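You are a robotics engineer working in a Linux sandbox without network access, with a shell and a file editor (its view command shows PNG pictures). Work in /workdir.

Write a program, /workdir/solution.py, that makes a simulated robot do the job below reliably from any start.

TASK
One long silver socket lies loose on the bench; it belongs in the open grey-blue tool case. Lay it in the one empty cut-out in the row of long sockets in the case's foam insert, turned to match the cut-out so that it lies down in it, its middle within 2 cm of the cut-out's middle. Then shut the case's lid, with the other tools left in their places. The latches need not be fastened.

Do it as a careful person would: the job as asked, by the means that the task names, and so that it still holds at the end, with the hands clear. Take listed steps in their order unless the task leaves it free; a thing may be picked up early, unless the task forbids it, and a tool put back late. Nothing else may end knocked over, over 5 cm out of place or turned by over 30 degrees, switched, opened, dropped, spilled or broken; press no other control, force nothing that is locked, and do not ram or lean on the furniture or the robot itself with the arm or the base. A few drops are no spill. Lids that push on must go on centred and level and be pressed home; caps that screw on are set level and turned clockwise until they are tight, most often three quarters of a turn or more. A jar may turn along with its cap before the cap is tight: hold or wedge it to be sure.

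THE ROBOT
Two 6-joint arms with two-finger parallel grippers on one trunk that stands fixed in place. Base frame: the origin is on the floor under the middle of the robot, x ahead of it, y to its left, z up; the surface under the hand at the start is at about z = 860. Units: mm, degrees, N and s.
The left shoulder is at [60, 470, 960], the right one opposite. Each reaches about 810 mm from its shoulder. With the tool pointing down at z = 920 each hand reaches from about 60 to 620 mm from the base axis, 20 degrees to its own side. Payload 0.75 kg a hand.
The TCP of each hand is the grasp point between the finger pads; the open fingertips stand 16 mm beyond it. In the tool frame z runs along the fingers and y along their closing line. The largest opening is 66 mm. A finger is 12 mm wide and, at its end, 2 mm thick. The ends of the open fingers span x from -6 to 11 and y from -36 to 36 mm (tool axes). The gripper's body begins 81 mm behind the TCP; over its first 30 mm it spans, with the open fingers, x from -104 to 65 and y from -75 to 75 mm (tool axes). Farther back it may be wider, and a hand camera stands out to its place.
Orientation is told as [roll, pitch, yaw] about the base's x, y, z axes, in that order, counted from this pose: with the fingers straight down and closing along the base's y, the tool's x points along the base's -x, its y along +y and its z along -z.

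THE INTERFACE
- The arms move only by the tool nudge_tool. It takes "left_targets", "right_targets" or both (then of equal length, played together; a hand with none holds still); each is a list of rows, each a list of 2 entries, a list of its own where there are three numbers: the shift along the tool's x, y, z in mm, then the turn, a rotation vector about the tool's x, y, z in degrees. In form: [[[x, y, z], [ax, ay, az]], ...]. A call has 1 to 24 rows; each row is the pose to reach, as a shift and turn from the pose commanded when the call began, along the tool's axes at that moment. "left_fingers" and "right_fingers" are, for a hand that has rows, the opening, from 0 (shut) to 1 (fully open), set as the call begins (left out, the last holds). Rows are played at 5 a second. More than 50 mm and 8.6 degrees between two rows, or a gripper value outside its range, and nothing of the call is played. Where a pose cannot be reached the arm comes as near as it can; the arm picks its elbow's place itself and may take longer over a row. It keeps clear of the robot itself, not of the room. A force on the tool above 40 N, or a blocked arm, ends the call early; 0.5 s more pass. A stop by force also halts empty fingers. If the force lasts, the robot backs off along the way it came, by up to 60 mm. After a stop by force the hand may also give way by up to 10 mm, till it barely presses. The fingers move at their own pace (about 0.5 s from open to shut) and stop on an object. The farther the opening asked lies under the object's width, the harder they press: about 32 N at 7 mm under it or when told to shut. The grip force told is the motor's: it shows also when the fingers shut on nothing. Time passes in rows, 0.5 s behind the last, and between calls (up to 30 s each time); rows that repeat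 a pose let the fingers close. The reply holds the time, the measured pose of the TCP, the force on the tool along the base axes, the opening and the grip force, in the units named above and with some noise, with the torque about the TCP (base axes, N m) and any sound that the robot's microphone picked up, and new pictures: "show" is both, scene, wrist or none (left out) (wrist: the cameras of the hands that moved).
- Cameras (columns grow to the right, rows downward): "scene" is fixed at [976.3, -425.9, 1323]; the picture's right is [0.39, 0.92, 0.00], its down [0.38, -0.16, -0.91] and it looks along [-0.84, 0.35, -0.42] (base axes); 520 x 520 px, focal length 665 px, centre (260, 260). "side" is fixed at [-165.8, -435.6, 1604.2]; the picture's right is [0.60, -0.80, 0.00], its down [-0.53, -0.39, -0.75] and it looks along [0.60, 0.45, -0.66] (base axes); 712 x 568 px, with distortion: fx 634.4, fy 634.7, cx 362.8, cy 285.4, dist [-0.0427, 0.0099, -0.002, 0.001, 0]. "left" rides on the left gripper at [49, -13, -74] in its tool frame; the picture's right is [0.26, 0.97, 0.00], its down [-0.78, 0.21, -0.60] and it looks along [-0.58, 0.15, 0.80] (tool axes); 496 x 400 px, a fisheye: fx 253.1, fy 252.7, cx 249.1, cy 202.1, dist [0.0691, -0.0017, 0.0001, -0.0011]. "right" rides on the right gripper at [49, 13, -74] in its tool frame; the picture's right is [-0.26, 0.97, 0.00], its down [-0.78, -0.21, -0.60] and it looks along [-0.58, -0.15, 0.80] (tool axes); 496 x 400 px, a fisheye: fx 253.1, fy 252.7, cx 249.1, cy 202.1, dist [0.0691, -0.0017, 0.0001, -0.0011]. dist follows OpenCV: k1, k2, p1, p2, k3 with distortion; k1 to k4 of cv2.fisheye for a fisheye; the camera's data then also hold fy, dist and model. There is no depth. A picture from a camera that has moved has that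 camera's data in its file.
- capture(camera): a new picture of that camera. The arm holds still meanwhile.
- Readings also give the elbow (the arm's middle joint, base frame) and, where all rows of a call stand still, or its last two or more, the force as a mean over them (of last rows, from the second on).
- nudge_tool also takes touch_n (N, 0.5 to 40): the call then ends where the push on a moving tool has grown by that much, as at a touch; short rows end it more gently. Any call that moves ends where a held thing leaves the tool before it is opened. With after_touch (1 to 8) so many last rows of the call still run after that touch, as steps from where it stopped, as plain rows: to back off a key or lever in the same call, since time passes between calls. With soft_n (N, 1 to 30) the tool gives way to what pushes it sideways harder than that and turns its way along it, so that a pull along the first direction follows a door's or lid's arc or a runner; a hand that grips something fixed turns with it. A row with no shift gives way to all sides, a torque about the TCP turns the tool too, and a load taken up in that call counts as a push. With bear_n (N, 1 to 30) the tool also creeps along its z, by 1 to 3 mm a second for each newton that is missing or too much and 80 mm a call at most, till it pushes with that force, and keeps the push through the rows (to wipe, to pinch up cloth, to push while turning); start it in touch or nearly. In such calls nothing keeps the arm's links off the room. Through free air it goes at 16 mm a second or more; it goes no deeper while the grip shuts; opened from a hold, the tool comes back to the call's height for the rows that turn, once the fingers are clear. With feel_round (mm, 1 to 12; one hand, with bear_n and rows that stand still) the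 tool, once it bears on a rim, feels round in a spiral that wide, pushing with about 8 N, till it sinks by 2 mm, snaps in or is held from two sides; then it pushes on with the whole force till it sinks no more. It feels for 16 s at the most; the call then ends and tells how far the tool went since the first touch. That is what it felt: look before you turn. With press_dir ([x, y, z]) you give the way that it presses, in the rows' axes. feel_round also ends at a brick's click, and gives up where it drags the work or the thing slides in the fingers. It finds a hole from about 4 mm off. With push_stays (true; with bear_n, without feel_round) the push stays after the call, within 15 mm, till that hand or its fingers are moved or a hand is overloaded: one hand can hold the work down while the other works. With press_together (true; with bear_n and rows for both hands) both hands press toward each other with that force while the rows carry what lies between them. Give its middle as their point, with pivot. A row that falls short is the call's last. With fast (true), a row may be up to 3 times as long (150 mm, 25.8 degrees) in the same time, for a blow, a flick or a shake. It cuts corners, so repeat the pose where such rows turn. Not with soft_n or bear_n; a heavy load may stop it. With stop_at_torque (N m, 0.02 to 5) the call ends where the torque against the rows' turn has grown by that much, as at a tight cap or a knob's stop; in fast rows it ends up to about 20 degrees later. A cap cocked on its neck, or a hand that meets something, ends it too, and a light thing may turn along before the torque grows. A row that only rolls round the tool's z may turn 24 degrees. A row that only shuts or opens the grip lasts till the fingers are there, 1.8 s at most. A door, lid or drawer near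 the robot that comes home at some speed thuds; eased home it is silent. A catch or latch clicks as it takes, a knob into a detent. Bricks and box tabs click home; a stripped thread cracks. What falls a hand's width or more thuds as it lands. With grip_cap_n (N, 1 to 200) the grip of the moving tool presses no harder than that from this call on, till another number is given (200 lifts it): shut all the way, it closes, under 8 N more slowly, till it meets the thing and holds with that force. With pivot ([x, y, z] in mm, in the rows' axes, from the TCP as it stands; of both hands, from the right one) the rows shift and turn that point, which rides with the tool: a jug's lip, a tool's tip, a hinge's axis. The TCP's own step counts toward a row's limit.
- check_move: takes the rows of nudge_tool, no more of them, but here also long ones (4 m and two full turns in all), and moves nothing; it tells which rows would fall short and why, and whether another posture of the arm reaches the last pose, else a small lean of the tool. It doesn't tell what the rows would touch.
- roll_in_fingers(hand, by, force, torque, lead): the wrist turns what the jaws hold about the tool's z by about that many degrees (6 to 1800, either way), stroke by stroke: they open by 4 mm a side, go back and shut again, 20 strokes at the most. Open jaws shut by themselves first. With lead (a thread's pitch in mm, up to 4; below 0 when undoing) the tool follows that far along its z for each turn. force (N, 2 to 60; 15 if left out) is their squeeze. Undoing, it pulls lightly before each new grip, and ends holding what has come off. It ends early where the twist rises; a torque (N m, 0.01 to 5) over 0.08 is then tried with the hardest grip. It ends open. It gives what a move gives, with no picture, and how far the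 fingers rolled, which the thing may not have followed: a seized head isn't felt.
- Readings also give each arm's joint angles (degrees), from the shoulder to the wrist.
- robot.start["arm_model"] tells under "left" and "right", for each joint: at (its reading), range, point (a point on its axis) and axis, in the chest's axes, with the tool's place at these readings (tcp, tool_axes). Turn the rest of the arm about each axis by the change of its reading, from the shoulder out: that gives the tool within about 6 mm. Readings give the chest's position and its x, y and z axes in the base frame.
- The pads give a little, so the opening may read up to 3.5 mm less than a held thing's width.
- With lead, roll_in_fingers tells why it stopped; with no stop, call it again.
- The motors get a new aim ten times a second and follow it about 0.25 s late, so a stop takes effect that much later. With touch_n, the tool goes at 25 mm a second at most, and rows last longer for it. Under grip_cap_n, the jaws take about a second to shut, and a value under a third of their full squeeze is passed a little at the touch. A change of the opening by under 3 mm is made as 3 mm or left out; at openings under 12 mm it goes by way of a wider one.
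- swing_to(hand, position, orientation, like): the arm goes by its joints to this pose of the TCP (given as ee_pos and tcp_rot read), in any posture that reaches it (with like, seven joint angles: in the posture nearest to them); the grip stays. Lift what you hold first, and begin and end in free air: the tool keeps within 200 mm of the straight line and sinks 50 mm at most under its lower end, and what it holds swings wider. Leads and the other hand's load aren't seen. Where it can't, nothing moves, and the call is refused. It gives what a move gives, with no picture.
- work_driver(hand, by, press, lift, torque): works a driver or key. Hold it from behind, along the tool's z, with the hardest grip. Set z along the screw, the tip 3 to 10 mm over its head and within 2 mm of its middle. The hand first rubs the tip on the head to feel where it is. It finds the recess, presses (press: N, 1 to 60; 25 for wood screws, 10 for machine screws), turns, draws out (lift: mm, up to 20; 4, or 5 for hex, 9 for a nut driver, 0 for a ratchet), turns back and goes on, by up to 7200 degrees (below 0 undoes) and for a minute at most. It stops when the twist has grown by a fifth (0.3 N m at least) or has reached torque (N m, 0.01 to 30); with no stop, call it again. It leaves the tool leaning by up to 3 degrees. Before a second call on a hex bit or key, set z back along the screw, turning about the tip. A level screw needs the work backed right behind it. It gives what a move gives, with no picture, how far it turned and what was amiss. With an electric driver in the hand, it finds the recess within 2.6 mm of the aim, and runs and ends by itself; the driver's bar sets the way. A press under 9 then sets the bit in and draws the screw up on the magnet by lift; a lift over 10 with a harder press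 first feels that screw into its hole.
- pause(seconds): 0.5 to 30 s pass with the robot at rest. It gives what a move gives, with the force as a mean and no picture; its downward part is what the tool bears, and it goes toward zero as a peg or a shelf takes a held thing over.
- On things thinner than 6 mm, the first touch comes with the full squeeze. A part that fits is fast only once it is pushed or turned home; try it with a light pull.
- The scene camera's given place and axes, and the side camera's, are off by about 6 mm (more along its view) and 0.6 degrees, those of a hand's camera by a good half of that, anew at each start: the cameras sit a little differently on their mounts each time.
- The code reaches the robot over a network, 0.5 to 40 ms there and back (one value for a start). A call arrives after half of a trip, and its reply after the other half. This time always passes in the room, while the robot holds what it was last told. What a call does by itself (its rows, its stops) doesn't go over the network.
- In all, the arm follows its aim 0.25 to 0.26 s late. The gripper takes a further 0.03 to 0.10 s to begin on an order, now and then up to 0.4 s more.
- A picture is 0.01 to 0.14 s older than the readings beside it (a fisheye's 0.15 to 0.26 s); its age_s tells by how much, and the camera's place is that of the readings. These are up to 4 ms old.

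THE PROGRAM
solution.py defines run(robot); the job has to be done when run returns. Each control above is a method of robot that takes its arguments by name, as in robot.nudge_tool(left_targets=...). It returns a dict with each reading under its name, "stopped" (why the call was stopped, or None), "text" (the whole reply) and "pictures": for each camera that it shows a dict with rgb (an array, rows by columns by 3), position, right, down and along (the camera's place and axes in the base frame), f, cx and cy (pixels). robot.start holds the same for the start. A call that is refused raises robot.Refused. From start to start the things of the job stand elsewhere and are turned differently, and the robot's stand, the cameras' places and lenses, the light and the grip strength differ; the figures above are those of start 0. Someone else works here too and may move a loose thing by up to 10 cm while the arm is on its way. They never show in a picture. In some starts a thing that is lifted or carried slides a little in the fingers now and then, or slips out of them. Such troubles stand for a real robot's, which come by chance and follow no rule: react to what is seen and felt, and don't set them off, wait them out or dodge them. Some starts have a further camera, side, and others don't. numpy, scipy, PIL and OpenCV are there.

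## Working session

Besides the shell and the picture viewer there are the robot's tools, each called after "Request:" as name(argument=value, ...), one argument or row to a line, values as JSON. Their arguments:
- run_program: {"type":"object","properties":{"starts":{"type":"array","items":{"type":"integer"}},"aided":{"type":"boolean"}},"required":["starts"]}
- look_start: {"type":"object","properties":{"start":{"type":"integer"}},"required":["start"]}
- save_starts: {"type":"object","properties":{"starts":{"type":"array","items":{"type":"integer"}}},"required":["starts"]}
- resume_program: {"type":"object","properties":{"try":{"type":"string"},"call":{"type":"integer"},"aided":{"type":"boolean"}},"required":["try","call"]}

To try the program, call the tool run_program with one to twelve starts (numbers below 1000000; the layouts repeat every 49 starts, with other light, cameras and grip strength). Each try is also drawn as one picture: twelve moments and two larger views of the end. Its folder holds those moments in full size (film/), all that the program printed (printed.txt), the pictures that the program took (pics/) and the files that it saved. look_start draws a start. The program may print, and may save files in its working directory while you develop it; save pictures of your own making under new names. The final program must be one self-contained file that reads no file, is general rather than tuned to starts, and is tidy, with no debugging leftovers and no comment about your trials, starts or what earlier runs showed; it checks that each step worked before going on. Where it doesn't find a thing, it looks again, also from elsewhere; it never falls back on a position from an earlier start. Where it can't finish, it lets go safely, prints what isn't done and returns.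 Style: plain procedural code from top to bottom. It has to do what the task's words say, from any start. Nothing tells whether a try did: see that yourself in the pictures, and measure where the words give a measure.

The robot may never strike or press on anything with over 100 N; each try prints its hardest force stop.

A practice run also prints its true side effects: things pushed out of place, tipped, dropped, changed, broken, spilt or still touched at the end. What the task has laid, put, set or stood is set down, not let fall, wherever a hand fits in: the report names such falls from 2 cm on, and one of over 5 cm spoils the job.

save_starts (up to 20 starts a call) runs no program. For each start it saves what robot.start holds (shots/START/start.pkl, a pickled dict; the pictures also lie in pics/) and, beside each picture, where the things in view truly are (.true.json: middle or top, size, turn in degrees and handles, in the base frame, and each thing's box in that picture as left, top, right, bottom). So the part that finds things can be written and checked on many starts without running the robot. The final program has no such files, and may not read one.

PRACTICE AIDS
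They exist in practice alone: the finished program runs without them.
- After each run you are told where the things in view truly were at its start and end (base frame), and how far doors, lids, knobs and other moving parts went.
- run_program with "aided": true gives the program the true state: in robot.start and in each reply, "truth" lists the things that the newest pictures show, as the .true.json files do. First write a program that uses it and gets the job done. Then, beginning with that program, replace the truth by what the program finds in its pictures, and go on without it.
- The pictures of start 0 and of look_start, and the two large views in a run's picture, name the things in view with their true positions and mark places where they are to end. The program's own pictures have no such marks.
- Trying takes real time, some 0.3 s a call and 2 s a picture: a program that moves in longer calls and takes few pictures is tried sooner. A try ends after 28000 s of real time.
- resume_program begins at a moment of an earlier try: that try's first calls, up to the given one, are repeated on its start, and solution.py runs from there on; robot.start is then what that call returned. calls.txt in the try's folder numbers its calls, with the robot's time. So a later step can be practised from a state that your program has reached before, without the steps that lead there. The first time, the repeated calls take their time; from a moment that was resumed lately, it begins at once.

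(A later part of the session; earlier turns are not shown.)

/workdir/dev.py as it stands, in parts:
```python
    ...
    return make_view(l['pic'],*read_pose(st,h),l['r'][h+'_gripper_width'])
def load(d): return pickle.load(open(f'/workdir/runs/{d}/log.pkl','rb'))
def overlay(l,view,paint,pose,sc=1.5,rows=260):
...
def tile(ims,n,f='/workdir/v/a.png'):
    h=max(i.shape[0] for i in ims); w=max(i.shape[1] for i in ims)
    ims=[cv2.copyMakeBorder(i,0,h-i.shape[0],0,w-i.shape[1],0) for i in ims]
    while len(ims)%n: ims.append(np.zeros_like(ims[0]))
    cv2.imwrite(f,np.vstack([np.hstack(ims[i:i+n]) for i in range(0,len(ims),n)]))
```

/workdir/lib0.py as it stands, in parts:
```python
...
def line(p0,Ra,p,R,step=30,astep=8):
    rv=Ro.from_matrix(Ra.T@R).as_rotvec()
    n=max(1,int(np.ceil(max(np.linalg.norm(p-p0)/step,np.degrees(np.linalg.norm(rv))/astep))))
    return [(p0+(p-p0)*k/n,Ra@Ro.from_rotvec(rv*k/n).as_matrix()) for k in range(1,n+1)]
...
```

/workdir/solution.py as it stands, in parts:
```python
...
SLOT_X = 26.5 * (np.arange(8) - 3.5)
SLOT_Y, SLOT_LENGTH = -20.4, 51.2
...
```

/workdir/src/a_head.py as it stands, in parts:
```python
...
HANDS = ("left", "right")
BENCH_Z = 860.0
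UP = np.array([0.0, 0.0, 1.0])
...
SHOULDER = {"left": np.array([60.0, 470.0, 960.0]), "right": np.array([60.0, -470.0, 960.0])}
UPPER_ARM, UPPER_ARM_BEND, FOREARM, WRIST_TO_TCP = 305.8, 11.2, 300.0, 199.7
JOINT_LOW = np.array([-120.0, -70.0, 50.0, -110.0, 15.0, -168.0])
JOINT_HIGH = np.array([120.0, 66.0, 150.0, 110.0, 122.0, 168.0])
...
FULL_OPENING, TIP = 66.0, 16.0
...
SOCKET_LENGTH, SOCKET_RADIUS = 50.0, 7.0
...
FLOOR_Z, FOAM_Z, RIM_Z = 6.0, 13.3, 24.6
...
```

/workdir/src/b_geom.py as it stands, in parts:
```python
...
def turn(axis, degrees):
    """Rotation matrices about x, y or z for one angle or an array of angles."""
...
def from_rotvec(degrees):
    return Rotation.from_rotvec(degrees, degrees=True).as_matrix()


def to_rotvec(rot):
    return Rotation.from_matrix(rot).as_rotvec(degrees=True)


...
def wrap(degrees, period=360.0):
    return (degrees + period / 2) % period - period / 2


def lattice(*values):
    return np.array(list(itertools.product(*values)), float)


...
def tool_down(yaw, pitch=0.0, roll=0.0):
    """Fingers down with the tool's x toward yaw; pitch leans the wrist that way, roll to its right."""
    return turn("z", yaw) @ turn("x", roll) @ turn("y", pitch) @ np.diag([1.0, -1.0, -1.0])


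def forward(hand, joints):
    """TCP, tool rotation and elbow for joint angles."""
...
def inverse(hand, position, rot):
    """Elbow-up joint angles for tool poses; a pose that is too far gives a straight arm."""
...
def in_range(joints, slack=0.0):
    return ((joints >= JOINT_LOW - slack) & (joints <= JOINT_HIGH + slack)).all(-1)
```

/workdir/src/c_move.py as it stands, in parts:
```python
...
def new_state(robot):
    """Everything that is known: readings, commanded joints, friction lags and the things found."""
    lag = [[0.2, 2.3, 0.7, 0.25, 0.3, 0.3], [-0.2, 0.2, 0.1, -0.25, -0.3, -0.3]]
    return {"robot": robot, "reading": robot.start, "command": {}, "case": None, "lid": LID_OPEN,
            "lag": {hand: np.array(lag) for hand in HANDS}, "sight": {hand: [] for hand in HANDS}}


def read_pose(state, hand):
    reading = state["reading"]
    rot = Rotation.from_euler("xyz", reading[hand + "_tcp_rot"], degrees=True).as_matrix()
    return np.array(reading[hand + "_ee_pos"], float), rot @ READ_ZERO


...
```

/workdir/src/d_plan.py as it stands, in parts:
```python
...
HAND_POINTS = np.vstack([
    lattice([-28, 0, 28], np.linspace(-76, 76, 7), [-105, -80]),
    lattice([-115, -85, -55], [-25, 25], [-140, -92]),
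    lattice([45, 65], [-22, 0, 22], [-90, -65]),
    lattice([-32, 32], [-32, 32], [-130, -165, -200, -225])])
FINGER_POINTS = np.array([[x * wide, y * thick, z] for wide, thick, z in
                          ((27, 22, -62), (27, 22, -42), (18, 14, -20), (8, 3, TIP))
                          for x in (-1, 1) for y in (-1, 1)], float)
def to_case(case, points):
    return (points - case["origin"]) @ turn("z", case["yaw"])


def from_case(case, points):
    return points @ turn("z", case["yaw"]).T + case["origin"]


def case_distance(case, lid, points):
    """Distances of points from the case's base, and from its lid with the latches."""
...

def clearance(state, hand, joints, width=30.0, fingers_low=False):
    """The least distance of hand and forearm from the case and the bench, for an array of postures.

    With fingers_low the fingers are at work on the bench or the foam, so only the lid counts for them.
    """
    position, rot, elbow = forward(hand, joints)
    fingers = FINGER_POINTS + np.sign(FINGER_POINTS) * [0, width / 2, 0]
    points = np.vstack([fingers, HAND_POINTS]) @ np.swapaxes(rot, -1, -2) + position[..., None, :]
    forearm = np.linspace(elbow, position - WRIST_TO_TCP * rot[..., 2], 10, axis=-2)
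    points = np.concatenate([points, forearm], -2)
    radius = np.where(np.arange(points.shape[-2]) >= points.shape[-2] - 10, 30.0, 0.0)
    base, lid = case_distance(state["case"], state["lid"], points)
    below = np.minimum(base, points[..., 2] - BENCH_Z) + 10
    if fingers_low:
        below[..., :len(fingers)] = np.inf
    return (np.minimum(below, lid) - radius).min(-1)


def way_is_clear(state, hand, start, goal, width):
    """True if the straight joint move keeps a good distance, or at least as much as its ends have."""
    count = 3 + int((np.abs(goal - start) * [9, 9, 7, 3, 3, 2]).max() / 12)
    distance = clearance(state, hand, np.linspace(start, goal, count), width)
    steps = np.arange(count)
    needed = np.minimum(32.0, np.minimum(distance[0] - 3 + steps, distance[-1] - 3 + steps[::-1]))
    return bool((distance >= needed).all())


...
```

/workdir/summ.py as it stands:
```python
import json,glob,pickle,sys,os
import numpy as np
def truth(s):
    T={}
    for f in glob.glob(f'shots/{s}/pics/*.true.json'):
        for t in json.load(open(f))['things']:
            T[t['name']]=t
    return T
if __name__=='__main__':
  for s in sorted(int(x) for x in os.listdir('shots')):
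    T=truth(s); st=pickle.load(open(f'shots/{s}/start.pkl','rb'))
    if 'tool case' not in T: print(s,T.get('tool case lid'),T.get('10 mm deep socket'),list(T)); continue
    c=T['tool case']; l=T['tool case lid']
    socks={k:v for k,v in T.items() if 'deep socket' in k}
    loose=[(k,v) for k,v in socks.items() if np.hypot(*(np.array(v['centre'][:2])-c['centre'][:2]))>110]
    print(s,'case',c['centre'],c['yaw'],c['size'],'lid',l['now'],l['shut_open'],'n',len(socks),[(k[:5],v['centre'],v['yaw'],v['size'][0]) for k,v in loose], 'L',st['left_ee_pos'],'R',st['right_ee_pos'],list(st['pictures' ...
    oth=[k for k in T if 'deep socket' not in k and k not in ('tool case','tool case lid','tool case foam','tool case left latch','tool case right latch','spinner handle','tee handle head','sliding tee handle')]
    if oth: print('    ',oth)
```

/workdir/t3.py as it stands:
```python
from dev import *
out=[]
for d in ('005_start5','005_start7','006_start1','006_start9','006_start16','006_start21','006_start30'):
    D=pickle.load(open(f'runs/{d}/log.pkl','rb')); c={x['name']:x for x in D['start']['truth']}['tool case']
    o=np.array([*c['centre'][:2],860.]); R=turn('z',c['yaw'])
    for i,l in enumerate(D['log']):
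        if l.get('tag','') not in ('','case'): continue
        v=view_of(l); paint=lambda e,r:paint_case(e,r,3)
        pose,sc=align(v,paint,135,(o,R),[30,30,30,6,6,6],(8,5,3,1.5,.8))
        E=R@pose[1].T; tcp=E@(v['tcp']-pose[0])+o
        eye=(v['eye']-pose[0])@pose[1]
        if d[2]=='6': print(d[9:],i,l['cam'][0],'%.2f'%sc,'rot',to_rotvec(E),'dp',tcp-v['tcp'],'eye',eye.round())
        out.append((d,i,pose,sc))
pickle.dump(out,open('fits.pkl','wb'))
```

```bash
cd /workdir && python - <<'E'
s=open('src/d_plan.py').read()
a=s.index('def clearance'); b=s.index('def way_is_clear')
s=s[:a]+'''def clearance(state, hand, joints, width=30.0, fingers_on=None):
    """The least distance of hand and forearm from the case and the bench, for an array of postures.

    fingers_on names what the fingers are meant to touch: the "bench" or the "foam".
    As long as the case is not found, all that lies lower than its lid counts as in the way.
    """
    position, rot, elbow = forward(hand, joints)
    fingers = FINGER_POINTS + np.sign(FINGER_POINTS) * [0, width / 2, 0]
    points = np.vstack([fingers, HAND_POINTS]) @ np.swapaxes(state["skew"][hand] @ rot, -1, -2) + position[..., None, :]
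    forearm = np.linspace(elbow, position - WRIST_TO_TCP * rot[..., 2], 10, axis=-2)
    points = np.concatenate([points, forearm], -2)
    radius = np.where(np.arange(points.shape[-2]) >= points.shape[-2] - 10, 30.0, 0.0)
    bench = points[..., 2] - BENCH_Z
    if state["case"] is None:
        return (bench - 160 - radius).min(-1)
    base, lid = case_distance(state["case"], state["lid"], points)
    if fingers_on:
        bench[..., :len(fingers)] = np.inf
    if fingers_on == "foam":
        base[..., :len(fingers)] = np.inf
    return (np.minimum(np.minimum(base, bench) + 10, lid) - radius).min(-1)


'''+s[b:]
open('src/d_plan.py','w').write(s)
s=open('src/c_move.py').read()
s=s.replace('''"sight": {hand: [] for hand in HANDS}}''','''"skew": {hand: np.eye(3) for hand in HANDS}}''')
open('src/c_move.py','w').write(s)
E
cat > src/g_choose.py <<'E'
# ---------------------------------------------------------------- choosing the grips

GRIP_DEPTH, HEEL = 11.0, 10
PITCHES = np.arange(-45, 46, 5)


def grip_costs(state, hand, middles, yaws, width, fingers_on):
    """What it costs to come straight down on each place with the tool's x toward its yaw.

    The result has the axes [place, tool turned round or not, pitch]; inf marks what cannot be done.
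    """
    yaw, pitch = np.broadcast_arrays(np.reshape(yaws, (-1, 1, 1)) + [[0], [180]], PITCHES)
    rot = tool_down(yaw, pitch)
    position = np.reshape(middles, (-1, 1, 1, 3)) - GRIP_DEPTH * rot[..., 2]
    cost = 0.2 * np.abs(pitch) + 0.5 * np.maximum(np.abs(pitch) - 25, 0)
    for rise in (0, 55):
        joints = inverse(hand, position + rise * UP, state["skew"][hand].T @ rot)
        margin = np.minimum(joints - JOINT_LOW, JOINT_HIGH - joints).min(-1)
        cost = np.where(margin > 1, cost + 0.8 * np.maximum(12 - margin, 0), np.inf)
        cost += 0.1 * np.maximum(80 - joints[..., 2], 0)
        possible = np.isfinite(cost)
        room = clearance(state, hand, joints[possible], width, fingers_on)
        cost[possible] += np.where(room > 10, 0.8 * np.maximum(30 - room, 0), np.inf)
    return cost


def slot_pose(state):
    """The middle of a socket that lies in the empty cut-out, and the heading of its axis."""
    middle = np.array([SLOT_X[state["empty"]], SLOT_Y, FLOOR_Z + SOCKET_RADIUS])
    return from_case(state["case"], middle), state["case"]["yaw"] + 90


def relay_spots(state, middle):
    """Places and headings on the free bench where the socket could be set down on its way."""
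    near = min(middle[0], state["case"]["origin"][0])
    spots = lattice(near + np.arange(0, 131, 32), np.arange(-420, 300, 35), [BENCH_Z + SOCKET_RADIUS], range(0, 180, 20))
    base, lid = case_distance(state["case"], state["lid"], spots[:, :3])
    return spots[(np.minimum(base, lid) > 65) & (np.linalg.norm(spots[:, :3] - middle, axis=1) > 20)]


def plan_move(state, middle, yaw):
    """The best way to move the socket on: into its cut-out, or to a spot from where that can be done.

    Gives the hand, the grip's width, and the tool's yaw and pitch at both ends with the goal.
    """
    slot, slot_yaw = slot_pose(state)
    spots = relay_spots(state, middle)
    onward, plans, sideways = np.inf, [], {}
    for hand in HANDS:
        lay = grip_costs(state, hand, slot, slot_yaw, 24, "foam")[0]
        lay = np.pad(lay[:, HEEL // 5:], [(0, 0), (0, HEEL // 5)], constant_values=np.inf)
        take = grip_costs(state, hand, middle, yaw, 40, "bench")[0]
        sideways[hand] = take, grip_costs(state, hand, spots[:, :3], spots[:, 3], 40, "bench")
        onward = np.minimum(onward, (sideways[hand][1].min(1) + lay.min(0)).min(1))
        total = take[:, None] + lay
        first, second, pitch = np.unravel_index(np.argmin(total), total.shape)
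        plans.append({"cost": total.min(), "hand": hand, "endwise": False, "spot": None,
                      "take": (yaw + 180 * first, PITCHES[pitch]), "leave": (slot_yaw + 180 * second, PITCHES[pitch] + HEEL)})
    onward = onward + 25 + 0.03 * np.linalg.norm(spots[:, :3] - middle, axis=1)
    for hand, endwise in itertools.product(HANDS, (False, True)):
        take, leave = sideways[hand]
        change = np.abs(PITCHES[:, None] - PITCHES)
        if endwise:
            take = grip_costs(state, hand, middle, yaw + 90, FULL_OPENING, "bench")[0]
            leave = grip_costs(state, hand, spots[:, :3], spots[:, 3] + 90, FULL_OPENING, "bench")
        extra = 15 + 0.1 * change if endwise else np.where(change <= 5, change, np.inf)
        total = (take[:, :, None, None] + extra[:, None]) + (leave + onward[:, None, None])[:, None, None]
        spot, first, pitch, second, last = np.unravel_index(np.argmin(total), total.shape)
        plans.append({"cost": total.min(), "hand": hand, "endwise": endwise, "spot": spots[spot, :3],
                      "take": (yaw + 90 * endwise + 180 * first, PITCHES[pitch]),
                      "leave": (spots[spot, 3] + 90 * endwise + 180 * second, PITCHES[last])})
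    return min(plans, key=lambda plan: plan["cost"])
E
cat > t9.py <<'E'
from dev import *
from summ import truth
class R: start=None
for s in range(35):
    T=truth(s); T=T if isinstance(T,dict) else {x['name']:x for x in T}
    c=T.get('tool case',{'centre':[332,-163],'yaw':-101})
    st=new_state(R); st['case']={'origin':np.array([*c['centre'][:2],860.]),'yaw':c['yaw']}; st['empty']=3
    m=np.array(T['10 mm deep socket']['centre']); y=0; out=f"{s} c{c['centre'][:2]} {c['yaw']:.0f} s{m[:2]}"; t=time.time()
    for k in range(3):
        p=plan_move(st,m,y)
        if p['spot'] is None:
            out+=f" => {p['hand'][0]} c{p['cost']:.0f} take{wrap(p['take'][0]):.0f},{p['take'][1]} cam {'lid' if abs(wrap(p['leave'][0]-c['yaw']-90))<1 else 'front'} {p['leave'][1]}"; break
        out+=f" -> {p['hand'][0]}{'E' if p['endwise'] else ''} c{p['cost']:.0f} take{wrap(p['take'][0]):.0f},{p['take'][1]} {p['spot'][:2]} {wrap(p['leave'][0]):.0f},{p['leave'][1]}"
        m=p['spot']; y=p['leave'][0]-90*p['endwise']
    print(out.replace('.0','').replace('.',''),'%.0fs'%(time.time()-t))
E
python t9.py
```

```text
0 c[397, -178] -20 s[335 100] -> l c51 take0,0 [367 105] 40,0 => r c25 take40,-35 cam lid -25 4s
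1 c[335, -240] -34 s[335  50] => r c27 take0,-35 cam lid -25 2s
2 c[429, -308] -110 s[335  50] => r c26 take0,-35 cam lid -25 2s
3 c[395, -90] -13 s[335 100] => l cinf take0,-45 cam lid -35 2s
4 c[371, -54] -19 s[335 150] => l cinf take0,-45 cam lid -35 2s
5 c[394, -165] -46 s[335 200] -> l c73 take0,-25 [335  35] 20,-25 => r c30 take-160,20 cam front 30 3s
6 c[441, -278] -52 s[335 100] -> l c41 take0,0 [335  35] 60,0 => r c11 take-120,15 cam front 25 4s
7 c[414, -6] -91 s[335 150] => l c11 take-180,15 cam front 25 2s
8 c[336, -188] -38 s[335 150] -> l c77 take0,0 [335  70] 40,0 => r c50 take-140,20 cam front 30 4s
9 c[473, -225] -31 s[385  50] => r c47 take0,-40 cam lid -30 1s
10 c[333, -266] -48 s[335  50] -> l c42 take0,-15 [333   0] -80,-15 => r c9 take-80,10 cam front 20 3s
11 c[422, -320] -28 s[385  50] => r c47 take0,-40 cam lid -30 1s
12 c[440, -203] -70 s[335 150] -> l c40 take0,0 [335  70] 40,0 => r c12 take40,-25 cam lid -15 4s
13 c[347, -276] -130 s[335  50] => r c26 take0,-35 cam lid -25 2s
14 c[452, -227] -121 s[335  50] => r c26 take0,-35 cam lid -25 2s
15 c[348, -215] -112 s[335 100] -> l c37 take0,0 [335  35] 80,0 => r c8 take80,-20 cam lid -10 3s
16 c[424, -100] -155 s[335 100] => l c25 take-180,25 cam front 35 2s
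17 c[372, -264] -159 s[335 100] -> l c37 take0,0 [335  35] 80,0 => r c8 take80,-20 cam lid -10 4s
18 c[470, -44] -25 s[385 100] => l cinf take0,-45 cam lid -35 2s
19 c[359, -80] -81 s[335 150] -> l c56 take0,0 [335 105] -140,0 => r c26 take40,-35 cam lid -25 4s
20 c[410, 27] -164 s[335 150] => l c6 take0,10 cam front 20 2s
21 c[418, -142] -98 s[385 100] -> l c47 take0,0 [385  70] 40,0 => r c17 take40,-30 cam lid -20 3s
22 c[320, -160] -95 s[335  50] => r c26 take0,-35 cam lid -25 2s
23 c[427, -248] -79 s[335  50] => r c26 take0,-35 cam lid -25 2s
24 c[332, -163] -101 s[335 100] -> l c37 take0,0 [332  35] 40,0 => r c8 take40,-15 cam lid -5 4s
25 c[502, -288] -17 s[385 100] -> l c44 take0,-10 [385  35] -100,-10 => r c11 take80,-25 cam lid -15 3s
26 c[391, -185] -61 s[335 100] -> l c42 take0,0 [335  35] 40,0 => r c12 take-140,15 cam front 25 3s
27 c[396, -199] -53 s[335 100] -> l c42 take0,0 [335  35] 40,0 => r c13 take-140,15 cam front 25 3s
28 c[462, -161] -75 s[335 150] -> l c39 take0,0 [335  35] 80,0 => r c8 take80,-20 cam lid -10 4s
29 c[401, -13] -33 s[385 150] => l cinf take0,-45 cam lid -35 2s
30 c[327, -106] -81 s[335 150] -> l c48 take0,0 [327 105] 40,0 => r c21 take40,-30 cam lid -20 3s
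31 c[319, -45] -109 s[335 150] => l c8 take0,10 cam front 20 2s
32 c[389, -110] -91 s[335 100] -> l c37 take0,0 [335  70] 80,0 => r c11 take80,-25 cam lid -15 3s
33 c[295, -174] -83 s[335 100] -> l c34 take0,0 [295  35] 40,0 => r c6 take40,-15 cam lid -5 3s
34 c[383, -193] -148 s[335 150] -> l c39 take0,0 [335  35] 80,0 => r c8 take80,-20 cam lid -10 3s
```

```bash
cd /workdir && cat > t10.py <<'E'
from dev import *
from summ import truth
class R: start=None
import dev
for s in (3,4,18,29):
    T=truth(s); T=T if isinstance(T,dict) else {x['name']:x for x in T}; c=T['tool case']
    st=new_state(R); st['case']={'origin':np.array([*c['centre'][:2],860.]),'yaw':c['yaw']}; st['empty']=3
    m=np.array(T['10 mm deep socket']['centre']); slot,sy=slot_pose(st)
    print(s,c['centre'],c['yaw'],m,'in case frame',to_case(st['case'],m),'slot',slot)
    for name,mid,yaws,w,on in (('lay',slot,(sy,sy+180),24,'foam'),('side',m,(0,180),32,'bench'),('end',m,(90,-90),66,'bench')):
      for h in HANDS:
        A=lattice(yaws,range(-50,51,5),range(-30,31,5)); rot=tool_down(A[:,0],A[:,1],A[:,2]); q=inverse(h,mid-11*rot[:,:,2],rot); q2=inverse(h,mid-11*rot[:,:,2]+40*UP,rot)
        room=np.minimum(clearance(st,h,q,w,on),clearance(st,h,q2,w,on)); ok=in_range(q)&in_range(q2)&(room>8)
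        o=''
        for r in (0,5,10,15,20,30):
            k=np.flatnonzero(ok&(np.abs(A[:,2])==r))
            if len(k):
                i=k[np.argmax(np.minimum(room[k],25)+np.minimum(q2[k,2]-50,12)-.1*np.abs(A[k,1]))]; o+=f' | {wrap(A[i,0]):.0f},{A[i,1]:.0f},{A[i,2]:.0f} room{room[i]:.0f} j3 {q2[i,2]:.0f}'
        print('  ',name,h[0],o)
E
python t10.py
```

```text
3 [395.0, -90.0, 872.0] -13.0 [335. 100. 867.] in case frame [-101.2  171.6    7. ] slot [ 377.5 -106.9  873. ]
   lay l 
   lay r  | 77,0,0 room31 j3 77 | 77,0,-5 room31 j3 80 | 77,0,-10 room30 j3 82 | 77,0,-15 room29 j3 85 | 77,0,20 room28 j3 64 | 77,-5,30 room34 j3 64
   side l  | -180,50,0 room16 j3 110 | -180,45,5 room17 j3 111 | -180,45,10 room18 j3 114 | -180,45,15 room19 j3 117 | 0,15,-20 room23 j3 90 | 0,0,-30 room37 j3 108
   side r  | -180,45,-10 room12 j3 53
   end l  | -90,-25,0 room33 j3 104 | -90,-20,-5 room27 j3 98 | -90,-20,-10 room29 j3 95 | -90,-20,-15 room30 j3 92 | -90,-20,-20 room32 j3 88 | -90,-20,-30 room30 j3 82
   end r 
4 [371.0, -54.0, 872.0] -19.0 [335. 150. 867.] in case frame [-100.5  181.2    7. ] slot [351.8 -69.  873. ]
   lay l  | 71,15,-10 room8 j3 50 | 71,10,-15 room14 j3 51 | 71,5,-20 room21 j3 51 | 71,0,-30 room26 j3 58
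   lay r  | 71,0,0 room31 j3 72 | 71,0,-5 room31 j3 74 | 71,0,10 room30 j3 68 | 71,0,15 room29 j3 66 | 71,0,20 room28 j3 64 | 71,-5,30 room34 j3 66
   side l  | 0,50,0 room15 j3 62 | 0,45,-5 room17 j3 68 | 0,20,-10 room19 j3 89 | 0,15,-15 room25 j3 96 | 0,0,-20 room25 j3 109 | -180,0,30 room43 j3 115
   side r 
   end l  | -90,-20,0 room32 j3 109 | -90,-15,-5 room26 j3 103 | -90,-15,-10 room29 j3 100 | -90,-15,-15 room32 j3 97 | -90,-10,-20 room26 j3 90 | -90,-10,-30 room28 j3 83
   end r 
18 [470.0, -44.0, 872.0] -25.0 [385. 100. 867.] in case frame [-137.9   94.6    7. ] slot [449.4 -56.9 873. ]
   lay l  | 65,5,-30 room18 j3 50
   lay r  | 65,-15,0 room56 j3 65 | 65,-15,-5 room56 j3 68 | 65,-10,-10 room46 j3 63 | 65,-20,15 room53 j3 65 | 65,-20,20 room46 j3 63 | -115,20,30 room32 j3 83
   side l  | -180,30,0 room9 j3 95 | -180,25,-5 room8 j3 88 | -180,30,-10 room9 j3 88 | -180,20,15 room9 j3 101 | 0,-20,-20 room9 j3 104 | 0,-15,-30 room10 j3 108
   side r  | -180,50,-15 room9 j3 54 | -180,45,-20 room9 j3 58 | 0,-35,30 room10 j3 68
   end l  | 90,45,0 room12 j3 107 | 90,30,-5 room11 j3 102 | 90,45,10 room13 j3 102 | 90,45,15 room14 j3 99 | 90,45,20 room8 j3 97 | 90,45,30 room13 j3 92
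   end r 
29 [401.0, -13.0, 872.0] -33.0 [385. 150. 867.] in case frame [-102.2  128.     7. ] slot [378.8 -22.9 873. ]
   lay l  | 57,5,-10 room23 j3 51 | 57,0,-15 room29 j3 56 | 57,0,-20 room28 j3 64 | 57,0,-30 room26 j3 76
   lay r  | -123,15,0 room26 j3 73 | -123,15,-5 room26 j3 73 | -123,15,10 room25 j3 74 | 57,-15,15 room54 j3 72 | 57,-10,20 room45 j3 65 | 57,-10,-30 room33 j3 67
   side l  | -180,-35,30 room16 j3 76
   side r 
   end l  | 90,45,0 room18 j3 114 | 90,40,-5 room19 j3 114 | 90,40,-10 room19 j3 117 | 90,45,-15 room19 j3 122 | 90,45,-20 room17 j3 124 | -90,-35,-30 room14 j3 90
   end r 
```

```bash
cd /workdir && cat > t11.py <<'E'
from dev import *
from summ import truth
class R: start=None
ims=[]
for s in (3,4,18,29):
    T=truth(s); T=T if isinstance(T,dict) else {x['name']:x for x in T}; c=T['tool case']
    st=new_state(R); st['case']={'origin':np.array([*c['centre'][:2],860.]),'yaw':c['yaw']}; st['empty']=3
    m=np.array(T['10 mm deep socket']['centre']); edge=m[0]-110
    A=lattice(range(-180,180,15),range(-45,46,10),(-10,0,10)); rot=tool_down(A[:,0],A[:,1],A[:,2])
    im=np.full((800,450,3),40,np.uint8); px=lambda p:(int(p[0]-200),int(400-p[1]))
    for x in np.arange(edge+20,620,20):
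      for y in range(-300,301,20):
        mid=np.array([x,y,867.]); b,l=case_distance(st['case'],105,mid)
        if min(b,l)<25: continue
        best=[]
        for h in HANDS:
            q=inverse(h,mid-11*rot[:,:,2],rot); q2=inverse(h,mid-11*rot[:,:,2]+40*UP,rot); ok=in_range(q)&in_range(q2)
            best.append(np.minimum(clearance(st,h,q[ok],32,'bench'),clearance(st,h,q2[ok],32,'bench')).max() if ok.any() else -9)
        f=lambda r:0 if r<10 else 130 if r<22 else 255
        cv2.circle(im,px(mid),8,(f(best[0]),min(f(best[0]),f(best[1])),f(best[1])),-1)
    for box,col in (([[-112,-55],[112,-55],[112,57],[-112,57]],(200,200,200)),([[-112,60],[112,60],[112,112],[-112,112]],(0,200,200))):
        cv2.polylines(im,[np.array([px(from_case(st['case'],np.array([*p,0.]))) for p in box])],True,col,2)
    cv2.line(im,px(m-[25,0,0]),px(m+[25,0,0]),(0,255,0),4); cv2.line(im,px((edge,400)),px((edge,-400)),(255,255,255))
    ims.append(im[80:720])
tile(ims,4)
E
python t11.py
```

```text
(no output)
```

View /workdir/v/a.png

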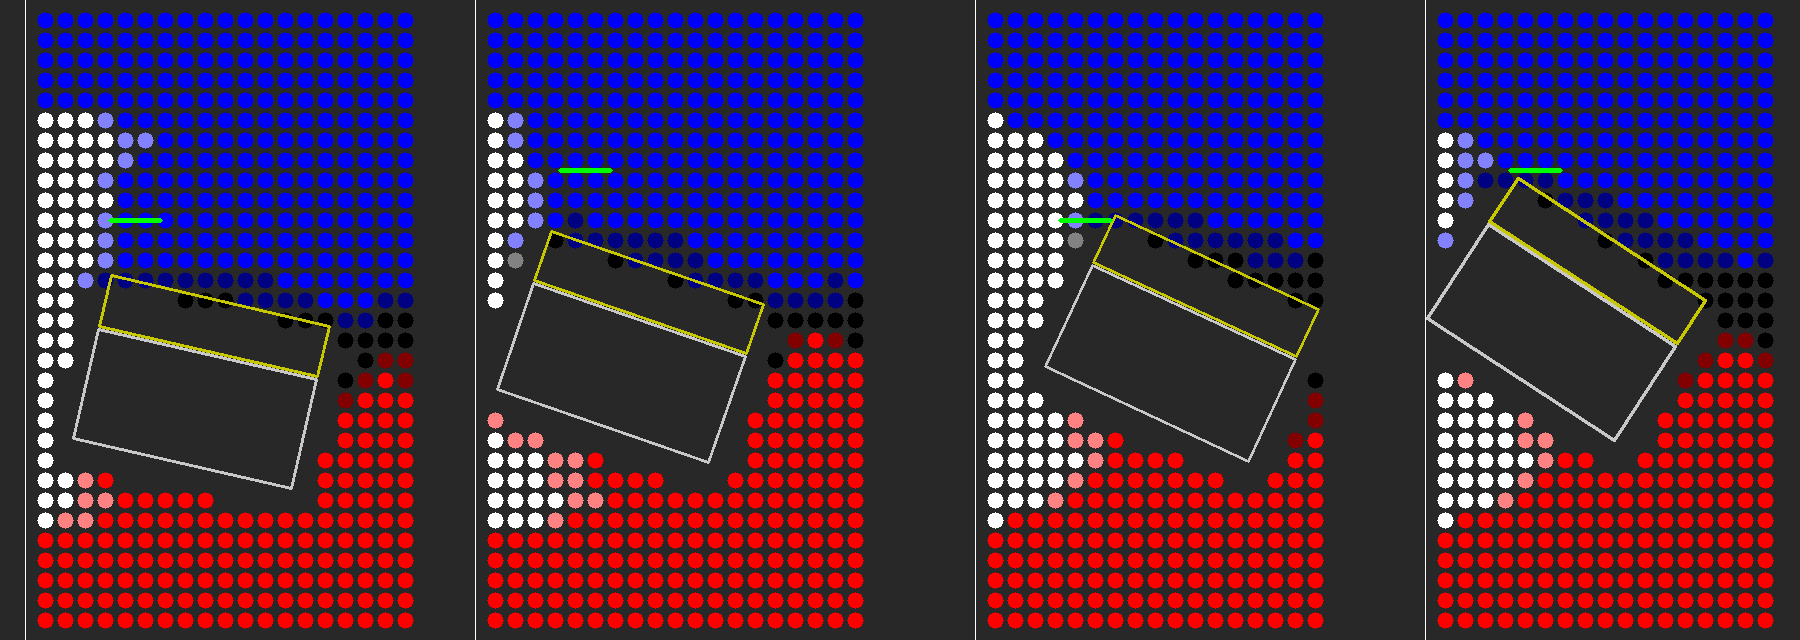

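```bash
cd /workdir && python t3.py > /dev/null; cat > t12.py <<'E'
from dev import *
from scipy.optimize import least_squares
fits=pickle.load(open('fits.pkl','rb')); L={}; G={}
for d,i,pose,sc in fits:
    if d not in L: L[d]=pickle.load(open(f'runs/{d}/log.pkl','rb'))
    l=L[d]['log'][i]; h=l['cam']; p,R=read_pose({'reading':l['r']},h); c={x['name']:x for x in L[d]['start']['truth']}['tool case']
    o=np.array([*c['centre'][:2],860.]); C=turn('z',c['yaw']); E=C@pose[1].T
    G.setdefault((d,h),[]).append((inverse(h,p,R),E@(p-pose[0])+o,E@R,sc))
def model(h,q,x,mode):
    p,R,el=forward(h,q); 
    sag=np.zeros_like(q); a=turn('z',-q[...,0]); 
    sag[...,1]=x[12]*np.einsum('nij,nj->ni',a,p-SHOULDER[h])[:,0]/500; sag[...,2]=x[13]*np.einsum('nij,nj->ni',a,p-el)[:,0]/300
    p,R,_=forward(h,q+x[:6]+sag)
    return p+R@x[9:12]+x[14:17],R@from_rotvec(x[6:9])
for mode,prior in (('joint',[2]*6+[.4]*3+[2]*3+[1e-3]*2+[1e-3]*3),('joint+tool',[2]*6+[2]*3+[3]*3+[1e-3]*2+[1e-3]*3),('all',[2]*6+[2]*3+[3]*3+[1]*2+[4]*3)):
  print(mode)
  for (d,h),V in G.items():
    q=np.array([v[0] for v in V]); P=np.array([v[1] for v in V]); Rr=np.array([v[2] for v in V])
    def res(x,k):
        p,R=model(h,q[k],x,mode); return np.hstack([p-P[k],to_rotvec(R@np.swapaxes(Rr[k],1,2))])
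    def fit(k): return least_squares(lambda x:np.r_[(res(x,k)/[1.5,1.5,1.5,.7,.7,.3]).ravel(),x/prior],np.zeros(17)).x
    n=np.arange(len(V)); x=fit(n); loo=np.array([res(fit(n[n!=i]),[i])[0] for i in n]); raw=res(0*x,n)
    rms=lambda a:np.sqrt((a**2).mean(0))
    print(' ',d[4:],h[0],len(V),'raw',rms(raw),'demeaned',raw.std(0),'loo',rms(loo),'x',x if mode!='joint+tool' else '')
E
python t12.py
```

```text
joint
  start5 l 4 raw [2.8 2.3 4.6 0.8 2.8 3.8] demeaned [2.3 2.  4.4 0.8 0.3 0.3] loo [1.5 1.4 3.6 0.8 0.8 0.7] x [-0.5  0.4 -0.6  1.5 -0.1  3.9 -0.1  0.3  0.2 -3.2  0.3  0.4  0.  -0.   0.   0.  -0. ]
  start5 r 10 raw [6.2 8.  9.1 1.3 3.  2. ] demeaned [4.4 2.7 2.4 0.5 0.8 0.4] loo [3.6 2.3 3.3 0.5 1.1 0.2] x [-1.6  1.7 -2.4  0.7  3.2  0.1 -0.1 -0.3  0.   4.3  0.5 -8.7 -0.   0.   0.   0.   0. ]
  start7 l 4 raw [3.5 4.9 3.1 0.5 1.6 1.9] demeaned [3.3 4.9 2.4 0.2 0.3 0.2] loo [2.  2.3 2.4 0.3 0.3 0.3] x [ 0.5  0.3 -0.9 -1.5  1.   2.6 -0.1 -0.2  0.1  3.2  3.9 -1.2  0.  -0.  -0.   0.   0. ]
  start7 r 10 raw [2.4 4.  6.5 0.5 1.3 3.1] demeaned [2.2 3.9 2.  0.3 0.4 0.4] loo [1.5 1.4 1.8 0.3 0.5 0.2] x [ 0.4 -0.9  1.  -0.8 -1.5 -2.5 -0.1 -0.4 -0.1  0.5  3.8 -2.8 -0.   0.   0.   0.   0. ]
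  start1 r 6 raw [2.2 4.  2.1 0.4 1.2 1.6] demeaned [1.9 4.  1.5 0.4 0.7 0.2] loo [1.4 1.  0.4 0.4 0.5 0.1] x [-0.5  1.  -0.8  1.2  0.8 -2.4  0.2 -0.1 -0.1 -4.4  0.6 -0.9  0.   0.   0.   0.   0. ]
  start9 r 6 raw [3.5 3.1 8.7 2.3 1.3 1.2] demeaned [3.4 3.1 3.1 0.3 1.3 0.7] loo [1.3 2.3 1.7 0.3 0.4 0.2] x [-0.8 -0.7  0.7  2.5 -1.2 -2.6 -0.  -0.1 -0.1  1.   2.8 -5.3 -0.  -0.  -0.  -0.   0. ]
  start16 r 6 raw [1.4 3.8 1.7 1.1 2.8 2.5] demeaned [0.9 2.7 1.7 0.6 0.4 0.3] loo [0.7 1.  1.1 0.4 0.4 0.3] x [ 1.1 -0.4  0.6 -2.9 -1.4  3.5  0.1 -0.2  0.1 -2.3 -0.4  0.3 -0.  -0.  -0.  -0.  -0. ]
  start21 r 6 raw [1.9 4.9 2.6 0.2 0.8 0.6] demeaned [0.9 2.6 0.3 0.1 0.4 0.1] loo [1.1 0.6 0.4 0.1 0.4 0.1] x [-0.5  0.2  0.1  0.4  0.3  0.1 -0.2 -0.1  0.  -0.4 -2.4  0.2  0.  -0.   0.   0.   0. ]
  start30 r 6 raw [3.6 2.1 4.8 2.1 2.  2.2] demeaned [1.2 1.8 1.9 0.5 0.8 0.3] loo [1.7 0.8 0.5 0.4 0.6 0.2] x [ 0.9  0.5 -1.  -2.8  0.6 -0.9 -0.2 -0.6 -0.   0.4  1.7 -2.3  0.   0.   0.   0.   0. ]
joint+tool
  start5 l 4 raw [2.8 2.3 4.6 0.8 2.8 3.8] demeaned [2.3 2.  4.4 0.8 0.3 0.3] loo [1.6 1.4 3.6 0.8 1.3 1.2] x 
  start5 r 10 raw [6.2 8.  9.1 1.3 3.  2. ] demeaned [4.4 2.7 2.4 0.5 0.8 0.4] loo [3.4 2.2 3.4 0.5 1.  0.2] x 
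  start7 l 4 raw [3.5 4.9 3.1 0.5 1.6 1.9] demeaned [3.3 4.9 2.4 0.2 0.3 0.2] loo [1.8 2.3 2.3 0.4 0.3 0.3] x 
  start7 r 10 raw [2.4 4.  6.5 0.5 1.3 3.1] demeaned [2.2 3.9 2.  0.3 0.4 0.4] loo [1.4 1.4 1.8 0.3 0.5 0.2] x 
  start1 r 6 raw [2.2 4.  2.1 0.4 1.2 1.6] demeaned [1.9 4.  1.5 0.4 0.7 0.2] loo [1.4 0.8 0.3 0.4 0.6 0.1] x 
  start9 r 6 raw [3.5 3.1 8.7 2.3 1.3 1.2] demeaned [3.4 3.1 3.1 0.3 1.3 0.7] loo [1.  1.6 1.6 0.3 0.5 0.2] x 
  start16 r 6 raw [1.4 3.8 1.7 1.1 2.8 2.5] demeaned [0.9 2.7 1.7 0.6 0.4 0.3] loo [0.7 1.  1.1 0.4 0.4 0.3] x 
  start21 r 6 raw [1.9 4.9 2.6 0.2 0.8 0.6] demeaned [0.9 2.6 0.3 0.1 0.4 0.1] loo [1.1 0.5 0.4 0.2 0.4 0.1] x 
  start30 r 6 raw [3.6 2.1 4.8 2.1 2.  2.2] demeaned [1.2 1.8 1.9 0.5 0.8 0.3] loo [1.7 0.7 0.5 0.3 0.5 0.2] x 
all
  start5 l 4 raw [2.8 2.3 4.6 0.8 2.8 3.8] demeaned [2.3 2.  4.4 0.8 0.3 0.3] loo [2.  1.2 3.7 0.7 1.3 1.2] x [-1.   0.1 -0.1  1.6 -0.   1.7 -0.   0.3  1.7 -3.5 -0.   0.9  0.3 -0.7  3.6  3.2 -0.7]
  start5 r 10 raw [6.2 8.  9.1 1.3 3.  2. ] demeaned [4.4 2.7 2.4 0.5 0.8 0.4] loo [2.6 1.9 2.2 0.5 0.7 0.2] x [-1.1 -0.1 -1.4  0.7  2.7  0.3 -0.1 -0.5  0.3  5.   0.3 -7.5  1.   1.   7.8  2.7  5.7]
  start7 l 4 raw [3.5 4.9 3.1 0.5 1.6 1.9] demeaned [3.3 4.9 2.4 0.2 0.3 0.2] loo [1.7 2.2 2.3 0.4 0.3 0.3] x [ 0.4  0.3 -0.5 -1.5  0.7  1.3 -0.2 -0.3  1.3  3.4  4.3 -1.7  0.5 -0.5 -0.2  1.8  3.6]
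  start7 r 10 raw [2.4 4.  6.5 0.5 1.3 3.1] demeaned [2.2 3.9 2.  0.3 0.4 0.4] loo [1.5 1.6 1.7 0.3 0.5 0.2] x [ 0.4  0.2  1.1 -0.8 -1.6 -1.3 -0.1 -0.5 -1.3  0.5  3.9 -4.  -0.9 -0.   0.  -0.1  0.1]
  start1 r 6 raw [2.2 4.  2.1 0.4 1.2 1.6] demeaned [1.9 4.  1.5 0.4 0.7 0.2] loo [1.3 0.8 0.4 0.4 0.6 0.1] x [-0.6  0.7 -0.3  1.3  0.6 -1.3  0.2 -0.1 -1.3 -4.6  0.8 -0.8  0.2  0.   1.3  1.4  1.2]
  start9 r 6 raw [3.5 3.1 8.7 2.3 1.3 1.2] demeaned [3.4 3.1 3.1 0.3 1.3 0.7] loo [1.1 1.7 1.2 0.2 0.4 0.2] x [-0.8 -0.1  0.9  2.4 -1.4 -1.3 -0.  -0.2 -1.3  1.1  3.  -6.5  0.  -0.4 -1.6 -0.5  2.7]
  start16 r 6 raw [1.4 3.8 1.7 1.1 2.8 2.5] demeaned [0.9 2.7 1.7 0.6 0.4 0.3] loo [0.6 0.9 1.1 0.4 0.3 0.3] x [ 1.   0.1 -0.3 -2.8 -1.   1.7  0.1 -0.3  1.7 -2.3 -0.4 -0.4  0.1 -0.2 -2.7 -0.8 -1.2]
  start21 r 6 raw [1.9 4.9 2.6 0.2 0.8 0.6] demeaned [0.9 2.6 0.3 0.1 0.4 0.1] loo [1.1 0.4 0.3 0.2 0.4 0.1] x [-0.4  0.2  0.4  0.4  0.2  0.1 -0.2 -0.2  0.1 -0.4 -2.5  0.6  0.1 -0.1  0.8 -0.2  1.4]
  start30 r 6 raw [3.6 2.1 4.8 2.1 2.  2.2] demeaned [1.2 1.8 1.9 0.5 0.8 0.3] loo [1.6 0.4 0.5 0.2 0.5 0.2] x [ 0.9  0.2  0.1 -2.8 -0.  -0.4 -0.4 -0.8 -0.4  0.5  1.8 -1.8  0.   0.   1.6  2.4  3.5]
```

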